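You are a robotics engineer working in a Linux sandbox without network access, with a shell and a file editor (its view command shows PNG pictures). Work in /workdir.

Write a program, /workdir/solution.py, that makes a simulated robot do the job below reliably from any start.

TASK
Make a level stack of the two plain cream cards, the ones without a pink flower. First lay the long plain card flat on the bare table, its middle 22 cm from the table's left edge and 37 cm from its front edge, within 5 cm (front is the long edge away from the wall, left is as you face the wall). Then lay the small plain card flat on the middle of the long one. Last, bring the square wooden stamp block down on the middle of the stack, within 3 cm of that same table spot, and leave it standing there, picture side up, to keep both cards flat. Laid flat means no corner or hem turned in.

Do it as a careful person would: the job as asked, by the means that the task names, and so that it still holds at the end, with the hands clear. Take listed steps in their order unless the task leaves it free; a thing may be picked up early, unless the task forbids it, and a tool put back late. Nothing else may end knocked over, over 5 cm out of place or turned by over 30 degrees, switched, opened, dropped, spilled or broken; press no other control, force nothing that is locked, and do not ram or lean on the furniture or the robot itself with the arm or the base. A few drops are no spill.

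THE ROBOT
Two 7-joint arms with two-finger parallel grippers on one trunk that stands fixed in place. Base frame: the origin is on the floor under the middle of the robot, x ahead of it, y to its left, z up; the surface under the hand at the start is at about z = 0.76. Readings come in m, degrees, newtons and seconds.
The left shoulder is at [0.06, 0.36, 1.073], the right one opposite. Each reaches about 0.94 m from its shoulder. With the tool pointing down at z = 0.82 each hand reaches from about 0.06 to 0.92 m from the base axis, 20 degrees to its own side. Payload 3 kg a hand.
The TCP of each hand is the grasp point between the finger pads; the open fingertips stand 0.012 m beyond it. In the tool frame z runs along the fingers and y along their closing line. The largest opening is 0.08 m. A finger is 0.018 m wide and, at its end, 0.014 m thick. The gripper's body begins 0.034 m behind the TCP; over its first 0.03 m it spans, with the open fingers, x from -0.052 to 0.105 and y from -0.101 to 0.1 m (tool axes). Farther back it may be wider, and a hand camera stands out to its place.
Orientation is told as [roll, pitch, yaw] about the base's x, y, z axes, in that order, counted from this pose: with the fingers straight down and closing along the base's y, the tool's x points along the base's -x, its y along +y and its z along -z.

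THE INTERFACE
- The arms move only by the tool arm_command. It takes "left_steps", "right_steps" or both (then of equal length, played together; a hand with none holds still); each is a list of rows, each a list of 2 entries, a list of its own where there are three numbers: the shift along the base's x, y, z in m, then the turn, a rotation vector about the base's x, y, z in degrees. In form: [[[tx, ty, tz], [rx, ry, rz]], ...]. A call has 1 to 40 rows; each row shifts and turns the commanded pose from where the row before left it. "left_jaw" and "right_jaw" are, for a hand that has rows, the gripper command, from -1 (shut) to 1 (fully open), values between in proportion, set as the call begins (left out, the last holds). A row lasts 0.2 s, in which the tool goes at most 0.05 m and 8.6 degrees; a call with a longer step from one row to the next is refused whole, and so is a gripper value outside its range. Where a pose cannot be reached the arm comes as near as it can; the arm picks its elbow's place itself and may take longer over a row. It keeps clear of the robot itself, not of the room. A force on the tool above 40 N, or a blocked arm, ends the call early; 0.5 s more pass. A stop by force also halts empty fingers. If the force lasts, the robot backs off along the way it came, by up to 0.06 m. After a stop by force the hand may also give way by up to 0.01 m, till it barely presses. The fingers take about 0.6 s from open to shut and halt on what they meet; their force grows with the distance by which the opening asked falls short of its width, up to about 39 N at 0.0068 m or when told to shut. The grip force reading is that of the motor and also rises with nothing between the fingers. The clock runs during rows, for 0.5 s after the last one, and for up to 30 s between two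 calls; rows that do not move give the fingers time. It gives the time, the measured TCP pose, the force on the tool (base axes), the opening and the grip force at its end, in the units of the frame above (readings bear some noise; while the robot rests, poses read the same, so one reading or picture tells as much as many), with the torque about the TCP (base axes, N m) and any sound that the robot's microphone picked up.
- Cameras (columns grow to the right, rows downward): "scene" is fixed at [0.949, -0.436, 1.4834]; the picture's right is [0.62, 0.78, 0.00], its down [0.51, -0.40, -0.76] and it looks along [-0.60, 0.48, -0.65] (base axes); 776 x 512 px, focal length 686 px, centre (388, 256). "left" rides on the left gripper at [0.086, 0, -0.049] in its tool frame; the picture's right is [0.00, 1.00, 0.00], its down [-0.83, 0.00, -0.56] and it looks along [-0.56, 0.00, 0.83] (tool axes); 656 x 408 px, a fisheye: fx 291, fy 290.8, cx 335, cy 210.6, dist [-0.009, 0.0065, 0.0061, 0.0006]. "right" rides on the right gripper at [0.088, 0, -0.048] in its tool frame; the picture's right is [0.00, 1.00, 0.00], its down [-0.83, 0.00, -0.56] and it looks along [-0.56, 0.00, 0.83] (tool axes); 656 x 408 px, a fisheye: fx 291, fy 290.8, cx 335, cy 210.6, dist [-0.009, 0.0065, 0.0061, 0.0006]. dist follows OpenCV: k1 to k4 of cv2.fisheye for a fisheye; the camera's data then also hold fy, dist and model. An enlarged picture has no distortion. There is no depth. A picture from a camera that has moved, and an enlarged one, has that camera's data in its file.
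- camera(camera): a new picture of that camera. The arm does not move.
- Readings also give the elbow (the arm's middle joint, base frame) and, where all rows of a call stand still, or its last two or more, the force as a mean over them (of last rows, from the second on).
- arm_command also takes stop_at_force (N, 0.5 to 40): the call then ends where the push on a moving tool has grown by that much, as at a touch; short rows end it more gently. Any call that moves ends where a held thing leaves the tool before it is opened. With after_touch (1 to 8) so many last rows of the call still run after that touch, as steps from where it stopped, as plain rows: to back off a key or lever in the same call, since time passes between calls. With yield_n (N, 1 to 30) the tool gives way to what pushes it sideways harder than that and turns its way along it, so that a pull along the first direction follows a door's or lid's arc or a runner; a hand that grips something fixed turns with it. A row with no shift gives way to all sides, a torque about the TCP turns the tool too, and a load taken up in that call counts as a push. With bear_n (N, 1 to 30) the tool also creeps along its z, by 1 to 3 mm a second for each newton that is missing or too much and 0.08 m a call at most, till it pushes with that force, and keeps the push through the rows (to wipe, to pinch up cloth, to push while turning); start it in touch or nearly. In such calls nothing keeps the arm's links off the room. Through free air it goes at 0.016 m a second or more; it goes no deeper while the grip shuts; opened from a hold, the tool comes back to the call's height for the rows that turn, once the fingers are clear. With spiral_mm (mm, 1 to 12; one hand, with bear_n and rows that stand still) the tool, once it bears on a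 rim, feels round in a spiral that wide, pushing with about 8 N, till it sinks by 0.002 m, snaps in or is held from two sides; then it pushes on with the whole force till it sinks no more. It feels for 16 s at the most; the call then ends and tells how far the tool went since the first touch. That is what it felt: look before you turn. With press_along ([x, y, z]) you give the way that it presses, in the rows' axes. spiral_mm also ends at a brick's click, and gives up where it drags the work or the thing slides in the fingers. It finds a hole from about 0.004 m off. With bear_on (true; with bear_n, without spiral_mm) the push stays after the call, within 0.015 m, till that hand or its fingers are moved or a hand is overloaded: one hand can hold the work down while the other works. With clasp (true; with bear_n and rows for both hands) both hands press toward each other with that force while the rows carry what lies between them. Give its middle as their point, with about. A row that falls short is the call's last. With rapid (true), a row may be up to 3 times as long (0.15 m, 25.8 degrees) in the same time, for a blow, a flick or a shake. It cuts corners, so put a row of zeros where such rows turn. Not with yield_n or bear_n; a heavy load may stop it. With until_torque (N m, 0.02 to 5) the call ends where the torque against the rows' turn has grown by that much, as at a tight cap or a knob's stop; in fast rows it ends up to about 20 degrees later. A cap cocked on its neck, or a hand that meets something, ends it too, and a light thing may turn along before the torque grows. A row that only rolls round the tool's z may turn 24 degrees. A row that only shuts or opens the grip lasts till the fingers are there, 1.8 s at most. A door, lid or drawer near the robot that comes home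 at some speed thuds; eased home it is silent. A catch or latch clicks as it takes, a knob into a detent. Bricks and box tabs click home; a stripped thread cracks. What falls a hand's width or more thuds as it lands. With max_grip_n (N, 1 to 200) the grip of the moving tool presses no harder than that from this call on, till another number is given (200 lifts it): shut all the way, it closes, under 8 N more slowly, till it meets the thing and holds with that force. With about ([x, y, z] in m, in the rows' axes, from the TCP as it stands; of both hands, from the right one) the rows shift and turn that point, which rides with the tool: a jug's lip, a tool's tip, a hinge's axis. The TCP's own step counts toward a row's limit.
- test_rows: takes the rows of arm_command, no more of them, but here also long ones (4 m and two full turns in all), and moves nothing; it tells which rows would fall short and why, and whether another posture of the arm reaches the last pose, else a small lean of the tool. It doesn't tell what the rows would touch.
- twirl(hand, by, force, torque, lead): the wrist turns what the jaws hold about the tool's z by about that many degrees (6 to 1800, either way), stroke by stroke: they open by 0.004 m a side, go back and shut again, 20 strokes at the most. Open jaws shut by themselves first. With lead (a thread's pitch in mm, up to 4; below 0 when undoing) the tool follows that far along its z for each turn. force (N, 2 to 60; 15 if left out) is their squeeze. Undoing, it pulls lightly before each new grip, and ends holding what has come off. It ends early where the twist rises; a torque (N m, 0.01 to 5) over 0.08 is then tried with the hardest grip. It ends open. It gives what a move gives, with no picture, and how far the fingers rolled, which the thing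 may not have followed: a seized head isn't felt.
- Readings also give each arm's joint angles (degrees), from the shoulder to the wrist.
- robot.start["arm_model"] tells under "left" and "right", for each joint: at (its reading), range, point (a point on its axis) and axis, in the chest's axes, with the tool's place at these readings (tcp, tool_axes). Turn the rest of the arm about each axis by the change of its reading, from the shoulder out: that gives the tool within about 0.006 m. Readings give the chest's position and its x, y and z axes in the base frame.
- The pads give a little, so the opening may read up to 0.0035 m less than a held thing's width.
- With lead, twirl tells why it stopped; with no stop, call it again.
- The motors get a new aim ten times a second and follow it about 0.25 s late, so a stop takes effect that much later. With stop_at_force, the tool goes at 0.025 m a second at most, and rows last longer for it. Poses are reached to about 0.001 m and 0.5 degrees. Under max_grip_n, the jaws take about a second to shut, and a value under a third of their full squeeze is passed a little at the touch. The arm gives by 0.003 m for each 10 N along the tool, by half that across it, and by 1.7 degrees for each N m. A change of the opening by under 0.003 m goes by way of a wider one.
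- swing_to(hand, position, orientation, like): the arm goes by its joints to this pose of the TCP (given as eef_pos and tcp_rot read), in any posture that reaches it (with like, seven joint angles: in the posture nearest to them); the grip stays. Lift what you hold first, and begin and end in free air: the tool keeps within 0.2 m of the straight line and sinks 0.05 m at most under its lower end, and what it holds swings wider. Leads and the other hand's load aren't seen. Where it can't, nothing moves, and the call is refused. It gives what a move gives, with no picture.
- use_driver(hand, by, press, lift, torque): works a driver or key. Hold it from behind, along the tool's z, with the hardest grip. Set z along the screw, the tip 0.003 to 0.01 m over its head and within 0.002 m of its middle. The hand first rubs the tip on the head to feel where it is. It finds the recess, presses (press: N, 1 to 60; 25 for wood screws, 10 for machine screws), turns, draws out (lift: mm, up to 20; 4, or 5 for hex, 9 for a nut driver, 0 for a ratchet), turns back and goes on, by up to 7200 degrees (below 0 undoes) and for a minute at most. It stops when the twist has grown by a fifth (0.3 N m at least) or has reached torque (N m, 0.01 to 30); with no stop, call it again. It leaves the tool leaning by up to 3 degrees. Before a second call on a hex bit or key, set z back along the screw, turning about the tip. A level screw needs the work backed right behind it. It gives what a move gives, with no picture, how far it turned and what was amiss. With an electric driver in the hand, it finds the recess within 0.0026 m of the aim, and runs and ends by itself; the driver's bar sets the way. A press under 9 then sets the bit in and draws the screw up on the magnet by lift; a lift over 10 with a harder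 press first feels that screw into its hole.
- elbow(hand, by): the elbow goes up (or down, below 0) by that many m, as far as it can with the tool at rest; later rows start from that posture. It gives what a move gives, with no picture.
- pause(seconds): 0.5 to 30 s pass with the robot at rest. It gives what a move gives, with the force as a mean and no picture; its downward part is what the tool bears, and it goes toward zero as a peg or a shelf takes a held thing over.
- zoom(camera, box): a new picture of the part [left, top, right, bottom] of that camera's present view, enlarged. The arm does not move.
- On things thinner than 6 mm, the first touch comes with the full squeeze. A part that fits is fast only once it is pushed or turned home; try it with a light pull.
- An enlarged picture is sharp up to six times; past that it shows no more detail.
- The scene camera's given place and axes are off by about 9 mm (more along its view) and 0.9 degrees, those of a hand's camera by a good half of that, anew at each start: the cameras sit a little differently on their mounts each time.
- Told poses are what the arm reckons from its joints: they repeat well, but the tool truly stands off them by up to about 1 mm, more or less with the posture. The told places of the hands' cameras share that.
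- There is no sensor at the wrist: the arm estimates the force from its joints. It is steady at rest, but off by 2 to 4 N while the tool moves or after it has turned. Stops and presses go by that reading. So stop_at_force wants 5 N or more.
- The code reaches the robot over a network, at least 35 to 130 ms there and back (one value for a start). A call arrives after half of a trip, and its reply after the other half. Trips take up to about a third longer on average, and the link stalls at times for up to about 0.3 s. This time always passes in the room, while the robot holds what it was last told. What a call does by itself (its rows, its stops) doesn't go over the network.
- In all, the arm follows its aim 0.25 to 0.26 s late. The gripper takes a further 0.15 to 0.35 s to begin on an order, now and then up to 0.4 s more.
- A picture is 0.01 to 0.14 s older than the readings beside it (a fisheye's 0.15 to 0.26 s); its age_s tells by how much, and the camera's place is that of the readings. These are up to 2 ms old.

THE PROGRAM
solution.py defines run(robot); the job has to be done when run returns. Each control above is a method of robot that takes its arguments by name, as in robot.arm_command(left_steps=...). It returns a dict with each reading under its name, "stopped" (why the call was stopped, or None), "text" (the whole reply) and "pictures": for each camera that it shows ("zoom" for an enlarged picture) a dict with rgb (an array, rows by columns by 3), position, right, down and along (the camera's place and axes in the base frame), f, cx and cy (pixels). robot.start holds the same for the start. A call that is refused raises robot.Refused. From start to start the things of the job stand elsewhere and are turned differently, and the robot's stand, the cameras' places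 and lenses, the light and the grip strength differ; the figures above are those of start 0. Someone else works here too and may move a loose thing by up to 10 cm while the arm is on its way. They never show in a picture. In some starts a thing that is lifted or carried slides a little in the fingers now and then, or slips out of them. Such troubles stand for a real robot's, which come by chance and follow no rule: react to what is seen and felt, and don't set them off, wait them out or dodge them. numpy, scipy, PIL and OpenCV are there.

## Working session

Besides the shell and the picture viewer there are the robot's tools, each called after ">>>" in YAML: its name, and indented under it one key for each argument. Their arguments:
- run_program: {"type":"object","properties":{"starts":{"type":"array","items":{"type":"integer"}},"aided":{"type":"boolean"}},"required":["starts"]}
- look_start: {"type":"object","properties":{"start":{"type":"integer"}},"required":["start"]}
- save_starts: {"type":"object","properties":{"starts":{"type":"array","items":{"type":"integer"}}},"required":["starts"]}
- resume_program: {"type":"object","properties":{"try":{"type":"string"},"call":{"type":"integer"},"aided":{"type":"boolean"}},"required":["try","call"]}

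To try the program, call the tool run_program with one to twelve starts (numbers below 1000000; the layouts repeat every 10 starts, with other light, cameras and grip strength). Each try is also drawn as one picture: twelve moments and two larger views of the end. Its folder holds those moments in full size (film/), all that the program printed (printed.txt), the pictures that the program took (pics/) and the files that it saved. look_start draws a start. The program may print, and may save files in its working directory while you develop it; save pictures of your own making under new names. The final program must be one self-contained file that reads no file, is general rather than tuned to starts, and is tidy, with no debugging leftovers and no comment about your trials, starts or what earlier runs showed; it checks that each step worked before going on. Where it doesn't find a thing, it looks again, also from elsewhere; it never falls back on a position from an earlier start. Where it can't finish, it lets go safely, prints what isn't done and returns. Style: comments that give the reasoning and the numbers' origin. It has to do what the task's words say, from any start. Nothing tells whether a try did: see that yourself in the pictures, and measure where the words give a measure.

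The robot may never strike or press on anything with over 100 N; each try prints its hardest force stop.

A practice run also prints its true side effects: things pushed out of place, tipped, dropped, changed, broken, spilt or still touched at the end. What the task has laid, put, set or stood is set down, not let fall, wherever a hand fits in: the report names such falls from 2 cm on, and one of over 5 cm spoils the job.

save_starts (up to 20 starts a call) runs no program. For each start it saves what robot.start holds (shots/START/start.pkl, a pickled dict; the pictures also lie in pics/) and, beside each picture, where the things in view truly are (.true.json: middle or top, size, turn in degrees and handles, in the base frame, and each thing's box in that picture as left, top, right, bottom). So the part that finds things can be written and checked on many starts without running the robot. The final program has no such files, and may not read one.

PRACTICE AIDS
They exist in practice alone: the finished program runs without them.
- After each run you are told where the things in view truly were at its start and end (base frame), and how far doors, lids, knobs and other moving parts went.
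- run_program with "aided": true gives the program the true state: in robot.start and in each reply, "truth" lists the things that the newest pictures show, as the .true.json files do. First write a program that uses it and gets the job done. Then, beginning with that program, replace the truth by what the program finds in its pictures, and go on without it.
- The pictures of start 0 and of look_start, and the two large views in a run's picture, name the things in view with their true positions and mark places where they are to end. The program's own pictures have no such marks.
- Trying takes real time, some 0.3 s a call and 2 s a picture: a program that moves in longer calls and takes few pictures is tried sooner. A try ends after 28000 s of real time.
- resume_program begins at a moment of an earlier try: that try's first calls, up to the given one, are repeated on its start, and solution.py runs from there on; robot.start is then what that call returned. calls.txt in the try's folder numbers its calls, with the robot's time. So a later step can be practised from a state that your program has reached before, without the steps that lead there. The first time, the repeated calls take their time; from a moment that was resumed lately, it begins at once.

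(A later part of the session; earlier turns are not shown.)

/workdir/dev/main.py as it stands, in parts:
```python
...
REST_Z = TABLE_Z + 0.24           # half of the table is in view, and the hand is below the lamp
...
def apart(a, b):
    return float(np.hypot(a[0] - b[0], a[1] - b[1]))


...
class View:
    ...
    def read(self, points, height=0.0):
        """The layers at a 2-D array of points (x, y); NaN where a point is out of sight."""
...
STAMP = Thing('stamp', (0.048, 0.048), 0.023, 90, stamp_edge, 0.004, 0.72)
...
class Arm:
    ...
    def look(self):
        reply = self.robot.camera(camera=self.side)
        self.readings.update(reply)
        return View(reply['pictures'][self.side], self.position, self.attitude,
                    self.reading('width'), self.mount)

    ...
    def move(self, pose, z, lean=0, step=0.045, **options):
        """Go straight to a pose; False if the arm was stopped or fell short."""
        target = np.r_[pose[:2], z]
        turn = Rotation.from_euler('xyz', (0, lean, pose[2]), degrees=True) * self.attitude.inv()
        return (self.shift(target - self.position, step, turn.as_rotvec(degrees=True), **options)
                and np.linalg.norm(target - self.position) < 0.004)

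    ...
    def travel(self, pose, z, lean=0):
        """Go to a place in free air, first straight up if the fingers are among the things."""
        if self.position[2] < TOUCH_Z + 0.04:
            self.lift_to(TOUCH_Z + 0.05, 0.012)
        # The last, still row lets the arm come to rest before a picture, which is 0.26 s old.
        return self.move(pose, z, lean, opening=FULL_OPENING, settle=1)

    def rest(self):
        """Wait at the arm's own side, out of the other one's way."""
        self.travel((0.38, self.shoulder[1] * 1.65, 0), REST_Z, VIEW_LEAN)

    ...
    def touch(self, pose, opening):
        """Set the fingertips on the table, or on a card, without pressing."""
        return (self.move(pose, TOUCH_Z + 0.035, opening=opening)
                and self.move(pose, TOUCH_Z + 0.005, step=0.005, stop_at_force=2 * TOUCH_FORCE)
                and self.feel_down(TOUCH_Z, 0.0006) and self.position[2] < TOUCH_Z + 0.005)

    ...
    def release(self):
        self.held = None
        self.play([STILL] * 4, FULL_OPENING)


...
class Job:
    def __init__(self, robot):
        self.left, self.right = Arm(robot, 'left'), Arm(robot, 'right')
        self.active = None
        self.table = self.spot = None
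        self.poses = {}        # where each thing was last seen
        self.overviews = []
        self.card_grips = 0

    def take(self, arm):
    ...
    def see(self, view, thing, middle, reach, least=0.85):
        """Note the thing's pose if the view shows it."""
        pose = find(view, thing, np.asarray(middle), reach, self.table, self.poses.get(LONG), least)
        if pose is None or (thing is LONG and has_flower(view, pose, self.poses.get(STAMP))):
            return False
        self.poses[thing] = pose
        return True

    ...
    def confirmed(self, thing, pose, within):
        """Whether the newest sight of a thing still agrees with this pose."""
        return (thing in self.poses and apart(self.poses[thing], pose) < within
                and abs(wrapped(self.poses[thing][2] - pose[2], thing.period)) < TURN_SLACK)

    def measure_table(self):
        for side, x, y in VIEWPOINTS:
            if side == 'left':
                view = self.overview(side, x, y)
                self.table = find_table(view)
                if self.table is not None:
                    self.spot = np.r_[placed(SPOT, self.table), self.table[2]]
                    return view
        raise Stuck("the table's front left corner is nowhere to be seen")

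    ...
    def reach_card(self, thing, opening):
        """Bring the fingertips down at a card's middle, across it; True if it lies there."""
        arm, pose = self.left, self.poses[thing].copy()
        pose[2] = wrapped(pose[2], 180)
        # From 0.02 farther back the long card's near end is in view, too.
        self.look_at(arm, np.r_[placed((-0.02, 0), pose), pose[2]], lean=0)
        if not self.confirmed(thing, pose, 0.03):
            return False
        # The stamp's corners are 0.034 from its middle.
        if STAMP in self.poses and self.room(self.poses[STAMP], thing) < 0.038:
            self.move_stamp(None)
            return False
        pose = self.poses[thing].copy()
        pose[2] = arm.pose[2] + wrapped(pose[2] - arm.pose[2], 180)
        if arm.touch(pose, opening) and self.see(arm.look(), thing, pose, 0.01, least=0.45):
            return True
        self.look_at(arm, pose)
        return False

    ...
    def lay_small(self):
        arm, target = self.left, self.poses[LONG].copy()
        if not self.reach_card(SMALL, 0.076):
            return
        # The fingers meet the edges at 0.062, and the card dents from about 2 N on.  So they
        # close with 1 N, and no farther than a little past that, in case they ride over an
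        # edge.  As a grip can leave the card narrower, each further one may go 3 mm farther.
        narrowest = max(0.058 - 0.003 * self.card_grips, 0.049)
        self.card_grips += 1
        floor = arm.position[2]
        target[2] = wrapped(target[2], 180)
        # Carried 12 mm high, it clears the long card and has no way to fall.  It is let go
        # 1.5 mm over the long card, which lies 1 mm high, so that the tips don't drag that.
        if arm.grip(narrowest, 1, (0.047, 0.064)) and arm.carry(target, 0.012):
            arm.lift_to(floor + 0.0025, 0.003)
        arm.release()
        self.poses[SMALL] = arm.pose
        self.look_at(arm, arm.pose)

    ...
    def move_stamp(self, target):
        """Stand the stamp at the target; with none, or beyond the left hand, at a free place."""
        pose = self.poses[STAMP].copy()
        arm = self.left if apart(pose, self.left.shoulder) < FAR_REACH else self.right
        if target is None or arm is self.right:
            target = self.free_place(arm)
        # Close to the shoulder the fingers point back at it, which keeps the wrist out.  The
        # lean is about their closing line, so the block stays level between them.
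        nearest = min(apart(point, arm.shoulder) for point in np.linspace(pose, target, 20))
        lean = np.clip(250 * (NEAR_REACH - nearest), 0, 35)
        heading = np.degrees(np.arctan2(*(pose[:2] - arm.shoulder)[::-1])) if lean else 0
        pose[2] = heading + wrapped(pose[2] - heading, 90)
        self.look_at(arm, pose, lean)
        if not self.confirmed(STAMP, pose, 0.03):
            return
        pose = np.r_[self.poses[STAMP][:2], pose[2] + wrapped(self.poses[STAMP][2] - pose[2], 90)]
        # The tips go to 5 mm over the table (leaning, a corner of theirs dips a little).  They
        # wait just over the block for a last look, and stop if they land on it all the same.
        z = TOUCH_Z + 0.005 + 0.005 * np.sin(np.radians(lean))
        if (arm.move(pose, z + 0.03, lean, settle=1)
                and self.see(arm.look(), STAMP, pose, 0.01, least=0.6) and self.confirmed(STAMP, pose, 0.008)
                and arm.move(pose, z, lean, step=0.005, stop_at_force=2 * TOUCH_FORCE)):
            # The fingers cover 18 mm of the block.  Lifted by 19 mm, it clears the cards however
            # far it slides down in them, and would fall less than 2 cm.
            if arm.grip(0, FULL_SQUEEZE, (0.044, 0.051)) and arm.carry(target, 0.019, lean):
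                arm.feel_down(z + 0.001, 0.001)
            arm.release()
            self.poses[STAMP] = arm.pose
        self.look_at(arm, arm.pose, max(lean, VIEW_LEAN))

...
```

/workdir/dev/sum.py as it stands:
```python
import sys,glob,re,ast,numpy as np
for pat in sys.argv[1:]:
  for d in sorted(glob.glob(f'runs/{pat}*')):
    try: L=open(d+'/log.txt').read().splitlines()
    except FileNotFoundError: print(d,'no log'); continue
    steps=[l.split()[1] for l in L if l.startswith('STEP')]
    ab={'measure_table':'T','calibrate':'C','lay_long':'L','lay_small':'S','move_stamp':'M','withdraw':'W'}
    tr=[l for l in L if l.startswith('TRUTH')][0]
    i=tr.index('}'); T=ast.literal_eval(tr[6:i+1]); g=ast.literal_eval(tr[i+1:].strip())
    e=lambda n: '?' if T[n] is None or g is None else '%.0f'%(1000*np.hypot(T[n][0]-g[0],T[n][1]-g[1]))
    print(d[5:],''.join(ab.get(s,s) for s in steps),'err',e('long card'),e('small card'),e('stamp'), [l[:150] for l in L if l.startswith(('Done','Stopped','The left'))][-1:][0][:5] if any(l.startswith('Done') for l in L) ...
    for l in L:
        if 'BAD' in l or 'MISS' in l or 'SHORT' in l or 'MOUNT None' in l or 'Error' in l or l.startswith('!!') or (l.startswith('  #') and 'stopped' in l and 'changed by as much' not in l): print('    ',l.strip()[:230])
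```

```bash
cd /workdir && python - <<'E'
s=open('dev/main.py').read()
s=s.replace("""        self.overviews = []
        self.card_grips = 0
""","""        self.doubted = {}      # where a last look did not show it
        self.overviews = []
        self.card_grips = 0
""")
s=s.replace('''    def measure_table(self):
''','''    def unmoved(self, arm, thing, pose):
        """A last look from between the fingers, in case someone has just moved the thing.

        If such a look has missed it at this very place before, and it was then seen there from
        above, glare or shadow spoils the look, and it is not asked again.
        """
        if thing in self.doubted and apart(self.doubted.pop(thing), pose) < 0.005:
            return True
        if self.see(arm.look(), thing, pose, 0.01, least=0.45) and self.confirmed(thing, pose, 0.008):
            return True
        self.doubted[thing] = pose
        return False

    def measure_table(self):
''')
s=s.replace("""        if arm.touch(pose, opening) and self.see(arm.look(), thing, pose, 0.01, least=0.45):
""","""        if arm.touch(pose, opening) and self.unmoved(arm, thing, pose):
""")
s=s.replace("""        if (arm.move(pose, z + 0.03, lean, settle=1)
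                and self.see(arm.look(), STAMP, pose, 0.01, least=0.6) and self.confirmed(STAMP, pose, 0.008)
""","""        if (arm.move(pose, z + 0.03, lean, settle=1) and self.unmoved(arm, STAMP, pose)
""")
s=s.replace("""            arm.release()
        arm.rest()
""","""            arm.release()
        arm.travel((0.36, arm.shoulder[1], 0), REST_Z)
""")
open('dev/main.py','w').write(s)
E
cat dev/main.py dev/harness.py > solution.py
sed -n '/STEP lay_small/,$p' runs/016_start19/log.txt | cut -c1-170 | grep -v "^  #[0-9]* camera" | head -48
```

```text
STEP lay_small
  #27 t=43.9 l n=10 p=[0.3346, -0.1227, 0.8807] r=[0.2, -0.1, -6.8] F=[-1.0, 2.9, 0.2] w=0.0801 g=0.0 
      SEE ok stamp reach=0.13 s=0.79 p=[  0.387  -0.206 -15.859] err=[-2.2  0.5 -0.9] 
      SEE ok small card reach=0.13 s=1.00 p=[ 0.35  -0.131 -6.55 ] err=[ 0.4 -1.2  0.4] 
  #29 t=45.3 l n=2 p=[0.3505, -0.1314, 0.807] r=[0.2, 0.1, -6.9] F=[-0.7, 1.1, -0.2] w=0.0759 g=0.2 
  #30 t=47.2 l n=7 p=[0.3504, -0.1311, 0.7765] r=[-0.2, 0.0, -6.4] F=[-0.1, -0.7, 0.4] w=0.0759 g=0.1 
  #31 t=50.0 l n=21 p=[0.3502, -0.1315, 0.7724] r=[-0.1, 0.0, -6.4] F=[-0.1, 0.4, 0.4] w=0.0759 g=0.1 stopped in row 11 (left hand): the force on the tool changed by as m
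      SEE ok small card reach=0.01 s=1.00 p=[ 0.351 -0.132 -5.612] err=[ 0.5 -1.8  1.3] 
  #33 t=54.1 l n=6 p=[0.3502, -0.1315, 0.7725] r=[-0.1, 0.0, -6.4] F=[0.5, 0.1, 0.2] w=0.0585 g=3.0 
  #34 t=55.5 l n=4 p=[0.3509, -0.1307, 0.784] r=[-0.1, 0.0, -6.4] F=[-0.5, -0.1, -0.7] w=0.0582 g=1.2 
  #35 t=60.0 l n=20 p=[0.5809, 0.1786, 0.7841] r=[-0.5, 0.2, 0.4] F=[0.8, 0.3, 0.1] w=0.0582 g=1.7 
  #36 t=61.3 l n=4 p=[0.5809, 0.1783, 0.7755] r=[-0.5, 0.1, 0.5] F=[-0.2, -0.2, 0.6] w=0.0582 g=1.8 
  #37 t=63.1 l n=4 p=[0.5809, 0.1783, 0.7755] r=[-0.5, 0.1, 0.5] F=[-0.3, -0.3, 0.7] w=0.0801 g=0.1 
  #38 t=64.4 l n=4 p=[0.5803, 0.1786, 0.821] r=[-0.5, 0.1, 0.5] F=[1.5, 0.4, -0.1] w=0.0801 g=0.0 
  #39 t=65.7 l n=4 p=[0.5813, 0.1784, 0.8806] r=[0.0, 19.8, 0.4] F=[0.9, 1.4, -0.7] w=0.0801 g=0.1 
      SEE ok long card reach=0.13 s=1.00 p=[0.583 0.18  0.099] err=[ 1.3 -0.6  0.5] 
      SEE ok small card reach=0.13 s=1.00 p=[0.581 0.178 0.784] err=[ 0.8 -0.7  0.8] 
STEP move_stamp [0.58204965 0.17898027 0.78377049]
  #41 t=69.0 l n=11 p=[0.3867, -0.2066, 0.8791] r=[0.1, 0.1, -15.8] F=[0.7, 0.4, -0.5] w=0.0801 g=0.0 
      SEE ok stamp reach=0.13 s=1.00 p=[  0.389  -0.208 -14.645] err=[-0.1 -0.9  0.4] 
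  #43 t=70.5 l n=3 p=[0.3896, -0.2076, 0.8069] r=[0.1, 0.1, -14.9] F=[-0.4, -0.4, -1.0] w=0.0801 g=0.2 
  #45 t=71.5 l n=2 p=[0.3897, -0.2077, 0.8227] r=[0.1, 0.1, -14.9] F=[1.0, 0.2, -0.6] w=0.0801 g=0.0 
  #46 t=72.9 l n=4 p=[0.3896, -0.2077, 0.8807] r=[0.1, 19.8, -14.6] F=[0.5, 0.8, -0.5] w=0.0801 g=0.1 
      SEE ok stamp reach=0.13 s=1.00 p=[  0.327  -0.197 -16.035] err=[ 0.1 -1.3 -0. ] 
STEP move_stamp [0.58204965 0.17898027 0.78377049]
  #48 t=74.8 l n=4 p=[0.3271, -0.1978, 0.8798] r=[-0.2, -0.2, -16.1] F=[1.0, 0.5, -1.2] w=0.0801 g=0.1 
      SEE ok stamp reach=0.13 s=1.00 p=[  0.325  -0.198 -15.306] err=[-1.9 -1.9  0.7] 
  #50 t=76.4 l n=3 p=[0.3247, -0.1976, 0.8068] r=[0.2, 0.4, -15.6] F=[0.0, 1.1, -0.2] w=0.0801 g=0.1 
      SEE ok stamp reach=0.01 s=1.00 p=[  0.326  -0.196 -14.713] err=[-1.5  0.1  1.3] 
  #52 t=78.2 l n=6 p=[0.3254, -0.198, 0.7764] r=[-0.2, -0.1, -15.1] F=[0.2, -1.0, 1.0] w=0.0801 g=0.0 
  #53 t=80.5 l n=6 p=[0.3255, -0.1978, 0.7764] r=[-0.1, -0.2, -15.1] F=[-0.3, -0.5, 1.1] w=0.0476 g=38.7 
  #54 t=82.1 l n=5 p=[0.3257, -0.1981, 0.7956] r=[-0.2, -0.1, -15.1] F=[-0.5, -1.1, 0.2] w=0.0476 g=39.1 
  #55 t=87.2 l n=23 p=[0.5814, 0.1789, 0.7953] r=[0.2, 0.0, 0.6] F=[0.1, -1.2, -0.6] w=0.0476 g=38.9 
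  #56 t=92.1 l n=26 p=[0.5818, 0.1792, 0.7778] r=[0.2, -0.1, 0.6] F=[-0.9, 0.4, -0.1] w=0.0476 g=39.4 stopped in row 22 (left hand): the force on the tool changed by as m
  #57 t=93.8 l n=4 p=[0.581, 0.1795, 0.7775] r=[0.2, -0.1, 0.7] F=[0.1, 0.5, -0.4] w=0.0801 g=0.2 
  #58 t=95.2 l n=4 p=[0.5807, 0.1789, 0.8211] r=[0.2, 0.0, 0.6] F=[0.3, 1.2, 0.4] w=0.0801 g=0.1 
  #59 t=96.5 l n=4 p=[0.5816, 0.1795, 0.8804] r=[0.0, 20.0, 0.8] F=[0.0, 0.3, 0.2] w=0.0801 g=0.1 
      SEE ok stamp reach=0.13 s=1.00 p=[0.582 0.18  1.831] err=[0.9 0.1 0.8] 
      SEE ok long card reach=0.13 s=1.00 p=[0.583 0.179 0.044] err=[0.2 0.2 0.4] 
      SEE ok small card reach=0.13 s=1.00 p=[0.579 0.179 1.808] err=[-1.1  0.9  1.8] 
Done: both cards are stacked at the spot, and the stamp stands on them.
STEP withdraw
  #61 t=100.0 l n=12 p=[0.3799, 0.5946, 0.9999] r=[-0.1, 19.9, 0.2] F=[0.7, 1.4, 0.4] w=0.0801 g=0.2 
TRUTH {'long card': [0.582, 0.179, -0.398], 'small card': [0.58, 0.178, 0.0], 'stamp': [0.581, 0.18, 1.0]} [0.58, 0.18, 0.76]
```

```bash
cd /workdir && cat > dev/grips.py <<'E'
import sys,glob,re
for pat in sys.argv[1:]:
  for d in sorted(glob.glob(f'runs/{pat}*')):
    L=[l for l in open(d+'/log.txt').read().splitlines() if l.startswith('STEP') or (l.startswith('  #') and 'camera' not in l)]
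    ins=False
    for i,l in enumerate(L):
        if l.startswith('STEP'): ins='lay_small' in l
        elif ins and 'changed by' in l:
            f=lambda l:(re.search(r'w=(\S+) g=(\S+)',l).groups(),'STOP' if 'left the tool' in l else '')
            z=re.search(r'p=\[.*?, .*?, (.*?)\]',l).group(1); F=re.search(r'F=\[.*?, .*?, (.*?)\]',l).group(1); F0=re.search(r'F=\[.*?, .*?, (.*?)\]',L[i-1]).group(1)
            print(d[5:],'z',z,'Fz',F0,F,*[' '.join(f(x)[0])+f(x)[1]+' |' for x in L[i+1:i+5] if not x.startswith('STEP')])
E
python dev/grips.py 016 017
```

```text
016_start10 z 0.7721 Fz 1.8 0.0 0.0611 1.3 | 0.0611 1.8 | 0.0611 1.7 | 0.0611 1.7 |
016_start19 z 0.7724 Fz 0.4 0.4 0.0585 3.0 | 0.0582 1.2 | 0.0582 1.7 | 0.0582 1.8 |
017_start11 z 0.7724 Fz -0.3 0.3 0.0607 1.3 | 0.0607 1.5 | 0.0607 1.6 | 0.0607 1.6 |
017_start12 z 0.7726 Fz 1.5 -1.1 0.0605 2.2 | 0.0605 1.6 | 0.0602 1.5 | 0.0602 1.1 |
017_start13 z 0.7724 Fz 1.5 0.1 0.0614 1.7 | 0.0614 1.3 | 0.0614 1.0 | 0.0614 1.1 |
017_start14 z 0.7722 Fz -0.6 0.3 0.061 2.1 | 0.061 2.0 | 0.061 1.7 | 0.061 1.8 |
017_start15 z 0.7727 Fz 1.1 0.4 0.0606 1.7 | 0.0606 1.9 | 0.0606 1.9 | 0.0606 1.7 |
017_start16 z 0.7722 Fz 0.5 -0.8 0.072 0.0STOP | 0.0801 0.0 | 0.0801 0.1 | 0.0801 0.1 |
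017_start16 z 0.7718 Fz -0.9 -0.5 0.0567 1.8 | 0.0567 1.1 | 0.0564 1.8 | 0.0564 1.8 |
017_start17 z 0.7722 Fz 2.3 -2.9 0.0604 2.1 | 0.0604 1.6 | 0.0604 1.5 | 0.0604 1.5 |
017_start18 z 0.7716 Fz 1.9 0.2 0.0608 1.7 | 0.0608 1.9 | 0.0608 1.6 | 0.0608 2.1 |
```

```bash
cd /workdir && sed -i 's/narrowest = max(0.058 - 0.003 \* self.card_grips, 0.049)/narrowest = max(0.06 - 0.003 * self.card_grips, 0.049)/' dev/main.py && cat dev/main.py dev/harness.py > solution.py
```

```text
(no output)
```

>>> run_program:
  starts: [12,13,16,20,21,22,23,24]
  aided: true

```text
start 12: the program ran to its end; ended at 145 s after 80 calls; force stops 0; side effects: none; picture: runs/020_start12/film.png
truly, at the start (base frame, m): blank card middle [0.37, -0.02, 0.76], its own corners [[0.261, 0.02, 0.76], [0.264, -0.068, 0.76], [0.479, -0.061, 0.76], [0.476, 0.028, 0.76]], 100% lying open; table left side top [0.58, 0.13, 0.76], turned -90.0 degrees; paper offcut middle [0.35, -0.18, 0.76], its own corners [[0.304, -0.144, 0.76], [0.297, -0.204, 0.76], [0.396, -0.216, 0.76], [0.403, -0.156, 0.76]], 100% lying open; rose rubber stamp middle [0.355, -0.335, 0.771], turned 117.0 degrees; porcelain palette middle [0.679, -0.316, 0.771], turned -55.0 degrees; green ink pad lid middle [0.762, 0.19, 0.774], turned -94.0 degrees; pink ink pad lid middle [0.762, 0.095, 0.774], turned -87.0 degrees; green ink pad middle [0.762, 0.19, 0.767], turned -94.0 degrees; pink ink pad middle [0.762, 0.095, 0.767], turned -87.0 degrees; blue ink pad lid middle [0.762, 0.285, 0.774], turned -88.0 degrees; blue ink pad middle [0.762, 0.285, 0.767], turned -88.0 degrees; cutting mat middle [0.701, -0.4, 0.761], turned -90.0 degrees; stamped flower card middle [0.643, -0.472, 0.763], its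 own corners [[0.535, -0.428, 0.763], [0.536, -0.517, 0.763], [0.752, -0.515, 0.763], [0.751, -0.427, 0.763]], 100% lying open; blue ink cap middle [0.925, 0.144, 0.822], turned -97.0 degrees; purple ink cap middle [0.925, 0.178, 0.822], turned -88.0 degrees; teal ink cap middle [0.925, 0.11, 0.822], turned -82.0 degrees
truly, at the end (base frame, m): blank card middle [0.582, 0.131, 0.76], its own corners [[0.474, 0.176, 0.76], [0.473, 0.087, 0.76], [0.689, 0.086, 0.76], [0.69, 0.175, 0.76]], 100% lying open; table left side top [0.58, 0.13, 0.76], turned -90.0 degrees; paper offcut middle [0.58, 0.132, 0.761], its own corners [[0.53, 0.161, 0.761], [0.531, 0.101, 0.761], [0.63, 0.102, 0.761], [0.629, 0.162, 0.761]], 100% lying open; rose rubber stamp middle [0.58, 0.133, 0.773], turned 92.0 degrees; stamped flower card middle [0.643, -0.472, 0.763], its own corners [[0.535, -0.428, 0.763], [0.536, -0.517, 0.763], [0.752, -0.515, 0.763], [0.751, -0.427, 0.763]], 100% lying open; water brush middle [0.721, -0.591, 0.77], turned -178.0 degrees; water brush head middle [0.718, -0.521, 0.77], turned -178.0 degrees; cutting mat middle [0.701, -0.4, 0.761], turned -90.0 degrees

start 13: the program ran to its end; ended at 126 s after 69 calls; force stops 0; side effects: none; picture: runs/020_start13/film.png
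truly, at the start (base frame, m): blank card middle [0.37, -0.07, 0.76], its own corners [[0.261, -0.03, 0.76], [0.264, -0.118, 0.76], [0.479, -0.11, 0.76], [0.476, -0.022, 0.76]], 100% lying open; table left side top [0.58, 0.08, 0.76], turned -90.0 degrees; paper offcut middle [0.35, -0.23, 0.76], its own corners [[0.304, -0.194, 0.76], [0.297, -0.254, 0.76], [0.396, -0.266, 0.76], [0.403, -0.206, 0.76]], 100% lying open; rose rubber stamp middle [0.359, -0.367, 0.771], turned -149.0 degrees; green ink pad lid middle [0.762, 0.14, 0.774], turned -94.0 degrees; blue ink pad lid middle [0.762, 0.235, 0.774], turned -88.0 degrees; green ink pad middle [0.762, 0.14, 0.767], turned -94.0 degrees; blue ink pad middle [0.762, 0.235, 0.767], turned -88.0 degrees; pink ink pad lid middle [0.762, 0.045, 0.774], turned -87.0 degrees; porcelain palette middle [0.679, -0.365, 0.771], turned -55.0 degrees; pink ink pad middle [0.762, 0.045, 0.767], turned -87.0 degrees; white lamp head middle [0.796, -0.066, 1.188], turned to -0.0 degrees (shut 0.0, open 35.0); yellow ink cap middle [0.925, 0.196, 0.822], turned -98.0 degrees; orange ink cap middle [0.925, 0.162, 0.822], turned -85.0 degrees; red ink cap middle [0.925, 0.23, 0.822], turned -84.0 degrees; purple ink cap middle [0.925, 0.128, 0.822], turned -88.0 degrees
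truly, at the end (base frame, m): blank card middle [0.578, 0.08, 0.76], its own corners [[0.47, 0.124, 0.76], [0.471, 0.035, 0.76], [0.687, 0.036, 0.76], [0.686, 0.125, 0.76]], 100% lying open; table left side top [0.58, 0.08, 0.76], turned -90.0 degrees; paper offcut middle [0.579, 0.081, 0.761], its own corners [[0.529, 0.111, 0.761], [0.529, 0.051, 0.761], [0.629, 0.052, 0.761], [0.629, 0.112, 0.761]], 100% lying open; rose rubber stamp middle [0.577, 0.081, 0.773], turned -179.0 degrees; stamped flower card middle [0.643, -0.521, 0.763], its own corners [[0.535, -0.478, 0.763], [0.536, -0.567, 0.763], [0.752, -0.565, 0.763], [0.751, -0.476, 0.763]], 100% lying open; water brush head middle [0.719, -0.571, 0.77], turned -178.0 degrees; water brush middle [0.721, -0.641, 0.77], turned -178.0 degrees; cutting mat middle [0.701, -0.45, 0.761], turned -90.0 degrees; porcelain palette middle [0.679, -0.365, 0.771], turned -55.0 degrees
truly, parts that move: white lamp head turns from 0 (shut) to 35 (open) degrees: -0 at the start, -0 to -0 on the way, -0 at the end; water brush tuft turns from 0 (shut) to 65 (open) degrees: 0 at the start, 0 to 0 on the way, 0 at the end

start 16: the program ran to its end; ended at 130 s after 69 calls; force stops 0; side effects: none; picture: runs/020_start16/film.png
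truly, at the start (base frame, m): blank card middle [0.42, -0.02, 0.76], its own corners [[0.311, 0.02, 0.76], [0.314, -0.068, 0.76], [0.529, -0.061, 0.76], [0.526, 0.028, 0.76]], 100% lying open; table left side top [0.63, 0.13, 0.76], turned -90.0 degrees; paper offcut middle [0.4, -0.18, 0.76], its own corners [[0.354, -0.144, 0.76], [0.347, -0.204, 0.76], [0.446, -0.216, 0.76], [0.453, -0.156, 0.76]], 100% lying open; rose rubber stamp middle [0.293, -0.375, 0.771], turned -132.0 degrees; green ink pad lid middle [0.812, 0.19, 0.774], turned -94.0 degrees; porcelain palette middle [0.729, -0.316, 0.771], turned -55.0 degrees; green ink pad middle [0.812, 0.19, 0.767], turned -94.0 degrees; blue ink pad lid middle [0.812, 0.285, 0.774], turned -88.0 degrees; blue ink pad middle [0.812, 0.285, 0.767], turned -88.0 degrees; pink ink pad lid middle [0.812, 0.095, 0.774], turned -87.0 degrees; pink ink pad middle [0.812, 0.095, 0.767], turned -87.0 degrees; cutting mat middle [0.751, -0.4, 0.761], turned -90.0 degrees; stamped flower card middle [0.693, -0.472, 0.763], its own corners [[0.585, -0.428, 0.763], [0.586, -0.517, 0.763], [0.802, -0.515, 0.763], [0.801, -0.427, 0.763]], 100% lying open; white lamp head middle [0.846, -0.016, 1.188], turned to -0.0 degrees (shut 0.0, open 35.0); orange ink cap middle [0.975, 0.212, 0.822], turned -85.0 degrees; purple ink cap middle [0.975, 0.178, 0.822], turned -88.0 degrees
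truly, at the end (base frame, m): blank card middle [0.628, 0.128, 0.76], its own corners [[0.52, 0.173, 0.76], [0.52, 0.084, 0.76], [0.736, 0.083, 0.76], [0.736, 0.171, 0.76]], 100% lying open; table left side top [0.63, 0.13, 0.76], turned -90.0 degrees; paper offcut middle [0.628, 0.127, 0.761], its own corners [[0.578, 0.157, 0.761], [0.578, 0.097, 0.761], [0.678, 0.097, 0.761], [0.678, 0.157, 0.761]], 100% lying open; rose rubber stamp middle [0.626, 0.127, 0.773], turned -92.0 degrees; stamped flower card middle [0.693, -0.472, 0.763], its own corners [[0.585, -0.428, 0.763], [0.586, -0.517, 0.763], [0.802, -0.515, 0.763], [0.801, -0.427, 0.763]], 100% lying open
truly, parts that move: white lamp head turns from 0 (shut) to 35 (open) degrees: -0 at the start, -0 to -0 on the way, -0 at the end

start 20: the program ran to its end; ended at 142 s after 81 calls; force stops 0; side effects: none; picture: runs/020_start20/film.png
truly, at the start (base frame, m): blank card middle [0.37, 0.03, 0.76], its own corners [[0.261, 0.07, 0.76], [0.264, -0.018, 0.76], [0.479, -0.011, 0.76], [0.476, 0.078, 0.76]], 100% lying open; table left side top [0.58, 0.18, 0.76], turned -90.0 degrees; paper offcut middle [0.35, -0.13, 0.76], its own corners [[0.304, -0.094, 0.76], [0.297, -0.154, 0.76], [0.396, -0.166, 0.76], [0.403, -0.106, 0.76]], 100% lying open; rose rubber stamp middle [0.283, -0.388, 0.771], turned 108.0 degrees; green ink pad lid middle [0.762, 0.24, 0.774], turned -94.0 degrees; green ink pad middle [0.762, 0.24, 0.767], turned -94.0 degrees; blue ink pad lid middle [0.762, 0.335, 0.774], turned -88.0 degrees; pink ink pad lid middle [0.762, 0.145, 0.774], turned -87.0 degrees; blue ink pad middle [0.762, 0.335, 0.767], turned -88.0 degrees; pink ink pad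 middle [0.762, 0.145, 0.767], turned -87.0 degrees; porcelain palette middle [0.679, -0.266, 0.771], turned -55.0 degrees; white lamp head middle [0.796, 0.034, 1.188], turned to -0.0 degrees (shut 0.0, open 35.0); cutting mat middle [0.701, -0.35, 0.761], turned -90.0 degrees; stamped flower card middle [0.643, -0.422, 0.763], its own corners [[0.535, -0.378, 0.763], [0.536, -0.467, 0.763], [0.752, -0.465, 0.763], [0.751, -0.377, 0.763]], 100% lying open; orange ink cap middle [0.925, 0.262, 0.822], turned -85.0 degrees; purple ink cap middle [0.925, 0.228, 0.822], turned -88.0 degrees
truly, at the end (base frame, m): blank card middle [0.579, 0.177, 0.76], its own corners [[0.472, 0.222, 0.76], [0.471, 0.134, 0.76], [0.687, 0.132, 0.76], [0.688, 0.22, 0.76]], 100% lying open; table left side top [0.58, 0.18, 0.76], turned -90.0 degrees; paper offcut middle [0.58, 0.178, 0.761], its own corners [[0.531, 0.208, 0.761], [0.53, 0.148, 0.761], [0.63, 0.148, 0.761], [0.631, 0.208, 0.761]], 100% lying open; rose rubber stamp middle [0.58, 0.18, 0.773], turned 89.0 degrees; stamped flower card middle [0.643, -0.422, 0.763], its own corners [[0.535, -0.378, 0.763], [0.536, -0.467, 0.763], [0.752, -0.465, 0.763], [0.751, -0.377, 0.763]], 100% lying open; water brush middle [0.721, -0.541, 0.77], turned -178.0 degrees; water brush head middle [0.718, -0.471, 0.77], turned -178.0 degrees
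truly, parts that move: white lamp head turns from 0 (shut) to 35 (open) degrees: -0 at the start, -0 to -0 on the way, -0 at the end

start 21: the program ran to its end; ended at 100 s after 61 calls; force stops 0; side effects: none; picture: runs/020_start21/film.png
truly, at the start (base frame, m): blank card middle [0.42, 0.08, 0.76], its own corners [[0.311, 0.12, 0.76], [0.314, 0.032, 0.76], [0.529, 0.039, 0.76], [0.526, 0.128, 0.76]], 100% lying open; table left side top [0.63, 0.23, 0.76], turned -90.0 degrees; paper offcut middle [0.4, -0.08, 0.76], its own corners [[0.354, -0.044, 0.76], [0.347, -0.104, 0.76], [0.446, -0.116, 0.76], [0.453, -0.056, 0.76]], 100% lying open; rose rubber stamp middle [0.351, -0.195, 0.771], turned 66.0 degrees; porcelain palette middle [0.729, -0.216, 0.771], turned -55.0 degrees; cutting mat middle [0.751, -0.3, 0.761], turned -90.0 degrees; stamped flower card middle [0.693, -0.372, 0.763], its own corners [[0.585, -0.328, 0.763], [0.586, -0.417, 0.763], [0.802, -0.415, 0.763], [0.801, -0.327, 0.763]], 100% lying open; green ink pad lid middle [0.812, 0.29, 0.774], turned -94.0 degrees; green ink pad middle [0.812, 0.29, 0.767], turned -94.0 degrees; pink ink pad lid middle [0.812, 0.195, 0.774], turned -87.0 degrees; white lamp head middle [0.846, 0.084, 1.188], turned to -0.0 degrees (shut 0.0, open 35.0); pink ink pad middle [0.812, 0.195, 0.767], turned -87.0 degrees; blue ink pad lid middle [0.812, 0.385, 0.774], turned -88.0 degrees; blue ink pad middle [0.812, 0.385, 0.767], turned -88.0 degrees; water brush head middle [0.768, -0.421, 0.77], turned -178.0 degrees
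truly, at the end (base frame, m): blank card middle [0.629, 0.227, 0.76], its own corners [[0.521, 0.272, 0.76], [0.521, 0.183, 0.76], [0.737, 0.183, 0.76], [0.737, 0.271, 0.76]], 100% lying open; table left side top [0.63, 0.23, 0.76], turned -90.0 degrees; paper offcut middle [0.628, 0.227, 0.761], its own corners [[0.579, 0.257, 0.761], [0.578, 0.197, 0.761], [0.678, 0.197, 0.761], [0.679, 0.257, 0.761]], 100% lying open; rose rubber stamp middle [0.629, 0.226, 0.773], turned 90.0 degrees
truly, parts that move: white lamp head turns from 0 (shut) to 35 (open) degrees: -0 at the start, -0 to -0 on the way, -0 at the end; white lamp switch turns from -12 (shut) to 12 (open) degrees: 12 at the start, 12 to 12 on the way, 12 at the end

start 22: the program ran to its end; ended at 130 s after 69 calls; force stops 0; side effects: none; picture: runs/020_start22/film.png
truly, at the start (base frame, m): blank card middle [0.37, -0.02, 0.76], its own corners [[0.261, 0.02, 0.76], [0.264, -0.068, 0.76], [0.479, -0.061, 0.76], [0.476, 0.028, 0.76]], 100% lying open; table left side top [0.58, 0.13, 0.76], turned -90.0 degrees; paper offcut middle [0.35, -0.18, 0.76], its own corners [[0.304, -0.144, 0.76], [0.297, -0.204, 0.76], [0.396, -0.216, 0.76], [0.403, -0.156, 0.76]], 100% lying open; rose rubber stamp middle [0.355, -0.335, 0.771], turned 117.0 degrees; porcelain palette middle [0.679, -0.316, 0.771], turned -55.0 degrees; green ink pad lid middle [0.762, 0.19, 0.774], turned -94.0 degrees; blue ink pad lid middle [0.762, 0.285, 0.774], turned -88.0 degrees; cutting mat middle [0.701, -0.4, 0.761], turned -90.0 degrees; green ink pad middle [0.762, 0.19, 0.767], turned -94.0 degrees; blue ink pad middle [0.762, 0.285, 0.767], turned -88.0 degrees; stamped flower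 card middle [0.643, -0.472, 0.763], its own corners [[0.535, -0.428, 0.763], [0.536, -0.517, 0.763], [0.752, -0.515, 0.763], [0.751, -0.427, 0.763]], 100% lying open; pink ink pad lid middle [0.762, 0.095, 0.774], turned -87.0 degrees; pink ink pad middle [0.762, 0.095, 0.767], turned -87.0 degrees; water brush head middle [0.718, -0.521, 0.77], turned -178.0 degrees; yellow ink cap middle [0.925, 0.246, 0.822], turned -98.0 degrees; orange ink cap middle [0.925, 0.212, 0.822], turned -85.0 degrees
truly, at the end (base frame, m): blank card middle [0.581, 0.13, 0.76], its own corners [[0.473, 0.174, 0.76], [0.473, 0.086, 0.76], [0.689, 0.086, 0.76], [0.689, 0.175, 0.76]], 100% lying open; table left side top [0.58, 0.13, 0.76], turned -90.0 degrees; paper offcut middle [0.582, 0.13, 0.761], its own corners [[0.531, 0.159, 0.761], [0.532, 0.099, 0.761], [0.632, 0.101, 0.761], [0.631, 0.161, 0.761]], 100% lying open; rose rubber stamp middle [0.58, 0.131, 0.773], turned 91.0 degrees; stamped flower card middle [0.643, -0.472, 0.763], its own corners [[0.535, -0.428, 0.763], [0.536, -0.517, 0.763], [0.752, -0.515, 0.763], [0.751, -0.427, 0.763]], 100% lying open; water brush middle [0.721, -0.591, 0.77], turned -178.0 degrees; water brush head middle [0.718, -0.521, 0.77], turned -178.0 degrees; cutting mat middle [0.701, -0.4, 0.761], turned -90.0 degrees

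start 23: the program ran to its end; ended at 245 s after 158 calls; force stops 1, the hardest at 40 N; side effects: none; picture: runs/020_start23/film.png
truly, at the start (base frame, m): blank card middle [0.37, -0.07, 0.76], its own corners [[0.261, -0.03, 0.76], [0.264, -0.118, 0.76], [0.479, -0.11, 0.76], [0.476, -0.022, 0.76]], 100% lying open; table left side top [0.58, 0.08, 0.76], turned -90.0 degrees; paper offcut middle [0.35, -0.23, 0.76], its own corners [[0.304, -0.194, 0.76], [0.297, -0.254, 0.76], [0.396, -0.266, 0.76], [0.403, -0.206, 0.76]], 100% lying open; rose rubber stamp middle [0.359, -0.367, 0.771], turned -149.0 degrees; white lamp head middle [0.796, -0.066, 1.188], turned to -0.0 degrees (shut 0.0, open 35.0); porcelain palette middle [0.679, -0.365, 0.771], turned -55.0 degrees; green ink pad lid middle [0.762, 0.14, 0.774], turned -94.0 degrees; green ink pad middle [0.762, 0.14, 0.767], turned -94.0 degrees; stamped flower card middle [0.643, -0.521, 0.763], its own corners [[0.535, -0.478, 0.763], [0.536, -0.567, 0.763], [0.752, -0.565, 0.763], [0.751, -0.476, 0.763]], 100% lying open; pink ink pad lid middle [0.762, 0.045, 0.774], turned -87.0 degrees; blue ink pad lid middle [0.762, 0.235, 0.774], turned -88.0 degrees; cutting mat middle [0.701, -0.45, 0.761], turned -90.0 degrees; pink ink pad middle [0.762, 0.045, 0.767], turned -87.0 degrees; blue ink pad middle [0.762, 0.235, 0.767], turned -88.0 degrees
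truly, at the end (base frame, m): blank card middle [0.586, 0.077, 0.76], its own corners [[0.477, 0.117, 0.76], [0.48, 0.029, 0.76], [0.695, 0.036, 0.76], [0.693, 0.124, 0.76]], 100% lying open; table left side top [0.58, 0.08, 0.76], turned -90.0 degrees; paper offcut middle [0.585, 0.078, 0.761], its own corners [[0.534, 0.107, 0.761], [0.535, 0.047, 0.761], [0.635, 0.049, 0.761], [0.634, 0.109, 0.761]], 100% lying open; rose rubber stamp middle [0.588, 0.079, 0.773], turned 178.0 degrees; stamped flower card middle [0.643, -0.521, 0.763], its own corners [[0.535, -0.478, 0.763], [0.536, -0.567, 0.763], [0.752, -0.565, 0.763], [0.751, -0.476, 0.763]], 100% lying open; water brush head middle [0.719, -0.571, 0.77], turned -178.0 degrees; water brush middle [0.721, -0.641, 0.77], turned -178.0 degrees; cutting mat middle [0.701, -0.45, 0.761], turned -90.0 degrees; porcelain palette middle [0.679, -0.365, 0.771], turned -55.0 degrees
truly, parts that move: white lamp head turns from 0 (shut) to 35 (open) degrees: -0 at the start, -0 to -0 on the way, -0 at the end; water brush tuft turns from 0 (shut) to 65 (open) degrees: 0 at the start, 0 to 0 on the way, 0 at the end

start 24: the program ran to its end; ended at 124 s after 69 calls; force stops 0; side effects: none; picture: runs/020_start24/film.png
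truly, at the start (base frame, m): blank card middle [0.37, 0.03, 0.76], its own corners [[0.261, 0.07, 0.76], [0.264, -0.018, 0.76], [0.479, -0.011, 0.76], [0.476, 0.078, 0.76]], 100% lying open; table left side top [0.58, 0.18, 0.76], turned -90.0 degrees; paper offcut middle [0.35, -0.13, 0.76], its own corners [[0.304, -0.094, 0.76], [0.297, -0.154, 0.76], [0.396, -0.166, 0.76], [0.403, -0.106, 0.76]], 100% lying open; rose rubber stamp middle [0.423, -0.442, 0.771], turned -9.0 degrees; porcelain palette middle [0.679, -0.266, 0.771], turned -55.0 degrees; cutting mat middle [0.701, -0.35, 0.761], turned -90.0 degrees; stamped flower card middle [0.643, -0.422, 0.763], its own corners [[0.535, -0.378, 0.763], [0.536, -0.467, 0.763], [0.752, -0.465, 0.763], [0.751, -0.377, 0.763]], 100% lying open; green ink pad lid middle [0.762, 0.24, 0.774], turned -94.0 degrees; green ink pad middle [0.762, 0.24, 0.767], turned -94.0 degrees; blue ink pad lid middle [0.762, 0.335, 0.774], turned -88.0 degrees; blue ink pad middle [0.762, 0.335, 0.767], turned -88.0 degrees; white lamp head middle [0.796, 0.034, 1.188], turned to -0.0 degrees (shut 0.0, open 35.0); pink ink pad lid middle [0.762, 0.145, 0.774], turned -87.0 degrees; pink ink pad middle [0.762, 0.145, 0.767], turned -87.0 degrees; water brush head middle [0.718, -0.471, 0.77], turned -178.0 degrees; water brush middle [0.721, -0.541, 0.77], turned -178.0 degrees
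truly, at the end (base frame, m): blank card middle [0.581, 0.18, 0.76], its own corners [[0.473, 0.224, 0.76], [0.473, 0.135, 0.76], [0.689, 0.135, 0.76], [0.689, 0.224, 0.76]], 100% lying open; table left side top [0.58, 0.18, 0.76], turned -90.0 degrees; paper offcut middle [0.58, 0.179, 0.761], its own corners [[0.53, 0.209, 0.761], [0.53, 0.149, 0.761], [0.63, 0.149, 0.761], [0.63, 0.209, 0.761]], 100% lying open; rose rubber stamp middle [0.579, 0.178, 0.773], turned 0.0 degrees; stamped flower card middle [0.643, -0.422, 0.763], its own corners [[0.535, -0.378, 0.763], [0.536, -0.467, 0.763], [0.752, -0.465, 0.763], [0.751, -0.377, 0.763]], 100% lying open; water brush middle [0.721, -0.541, 0.77], turned -178.0 degrees; water brush head middle [0.718, -0.471, 0.77], turned -178.0 degrees
truly, parts that move: white lamp head turns from 0 (shut) to 35 (open) degrees: -0 at the start, -0 to -0 on the way, -0 at the end
```

```bash
cd /workdir; python dev/sum.py 020 | cut -c1-240; python dev/grips.py 020
```

```text
020_start12 TCTLSSMMW err 1 2 3 Done:
     #33 t=56.9 l n=6 p=[0.3506, -0.1791, 0.7724] r=[0.0, -0.1, -6.9] F=[1.2, 3.5, 0.3] w=0.06 g=1.8 stopped in row 4 (left hand): the held thing left the tool; the commanded pose is now the measu
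020_start13 TCTLSMMW err 2 2 3 Done:
020_start16 TCTLSMMW err 3 4 5 Done:
020_start20 TCTLLSMMW err 3 2 0 Done:
     SEE ok long card reach=0.35 s=0.79 p=[0.365 0.01  1.552] err=[ -4.9 -19.7  -0.4] BAD
     SEE NO long card reach=0.13 s=0.62 p=[0.375 0.029 1.978] err=[ 4.9 -0.3 -0. ] MISS
     SEE NO long card reach=0.13 s=0.64 p=[0.373 0.031 2.17 ] err=[2.7 1.5 0.2] MISS
     SEE NO long card reach=0.01 s=0.64 p=[0.373 0.031 2.201] err=[2.8 1.5 0.2] MISS
     SEE NO long card reach=0.13 s=0.61 p=[0.372 0.031 2.215] err=[1.7 1.3 0.2] MISS
     SEE NO long card reach=0.01 s=0.61 p=[0.372 0.031 2.23 ] err=[1.7 1.3 0.2] MISS
     SEE NO long card reach=0.35 s=0.64 p=[0.371 0.032 2.076] err=[1.  2.6 0.1] MISS
     SEE NO long card reach=0.35 s=0.71 p=[0.372 0.031 2.106] err=[1.5 1.2 0.1] MISS
020_start21 TCTLSMMW err 3 3 4 Done:
020_start22 TCTLSMMW err 1 2 1 Done:
020_start23 TCTLSMMMLMLMLMSMMW err 7 4 8 Done:
     #58 t=97.3 l n=24 p=[0.3469, -0.2432, 0.7959] r=[-0.9, 0.3, 29.1] F=[-0.5, 0.4, 1.6] w=0.0374 g=0.1 stopped in row 6 (left hand): the force on the tool passed its limit at 40 N (the readings are
     #86 t=136.9 l n=9 p=[0.4729, 0.0881, 0.7967] r=[0.0, 0.1, -0.1] F=[0.3, -1.7, -0.4] w=0.0 g=31.1 stopped in row 7 (left hand): the held thing left the tool; the commanded pose is now the measu
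     #125 t=192.5 l n=9 p=[0.5765, 0.0831, 0.7969] r=[-0.1, -0.1, -0.4] F=[-0.8, -0.9, -1.2] w=0.0 g=27.5 stopped in row 9 (left hand): the held thing left the tool; the commanded pose is now the measu
020_start24 TCTLSMMW err 1 1 2 Done:
020_start12 z 0.7724 Fz 1.2 0.4 0.06 1.8STOP | 0.08 0.1 | 0.08 0.1 | 0.08 0.1 |
020_start12 z 0.7724 Fz 2.1 0.0 0.0585 1.7 | 0.0585 2.1 | 0.0585 1.2 | 0.0585 1.3 |
020_start13 z 0.7721 Fz 0.1 -0.2 0.0614 1.2 | 0.0614 1.3 | 0.0614 0.9 | 0.0614 0.8 |
020_start16 z 0.772 Fz 0.2 0.8 0.0614 1.2 | 0.0614 1.7 | 0.0614 1.4 | 0.0614 1.2 |
020_start20 z 0.7726 Fz 0.4 1.7 0.0615 1.4 | 0.0615 1.6 | 0.0615 1.9 | 0.0615 1.1 |
020_start21 z 0.7726 Fz -2.9 2.7 0.0613 1.0 | 0.0613 1.2 | 0.0613 1.5 | 0.0613 1.0 |
020_start22 z 0.7721 Fz 1.6 -0.7 0.0612 1.6 | 0.0612 1.2 | 0.0612 1.9 | 0.0612 1.7 |
020_start23 z 0.773 Fz 2.0 -1.2 0.0605 1.9 | 0.0605 1.7 | 0.0605 1.6 | 0.0605 1.6 |
020_start24 z 0.7723 Fz 0.7 0.0 0.0614 0.9 | 0.0614 1.6 | 0.0614 1.9 | 0.0614 1.4 |
```

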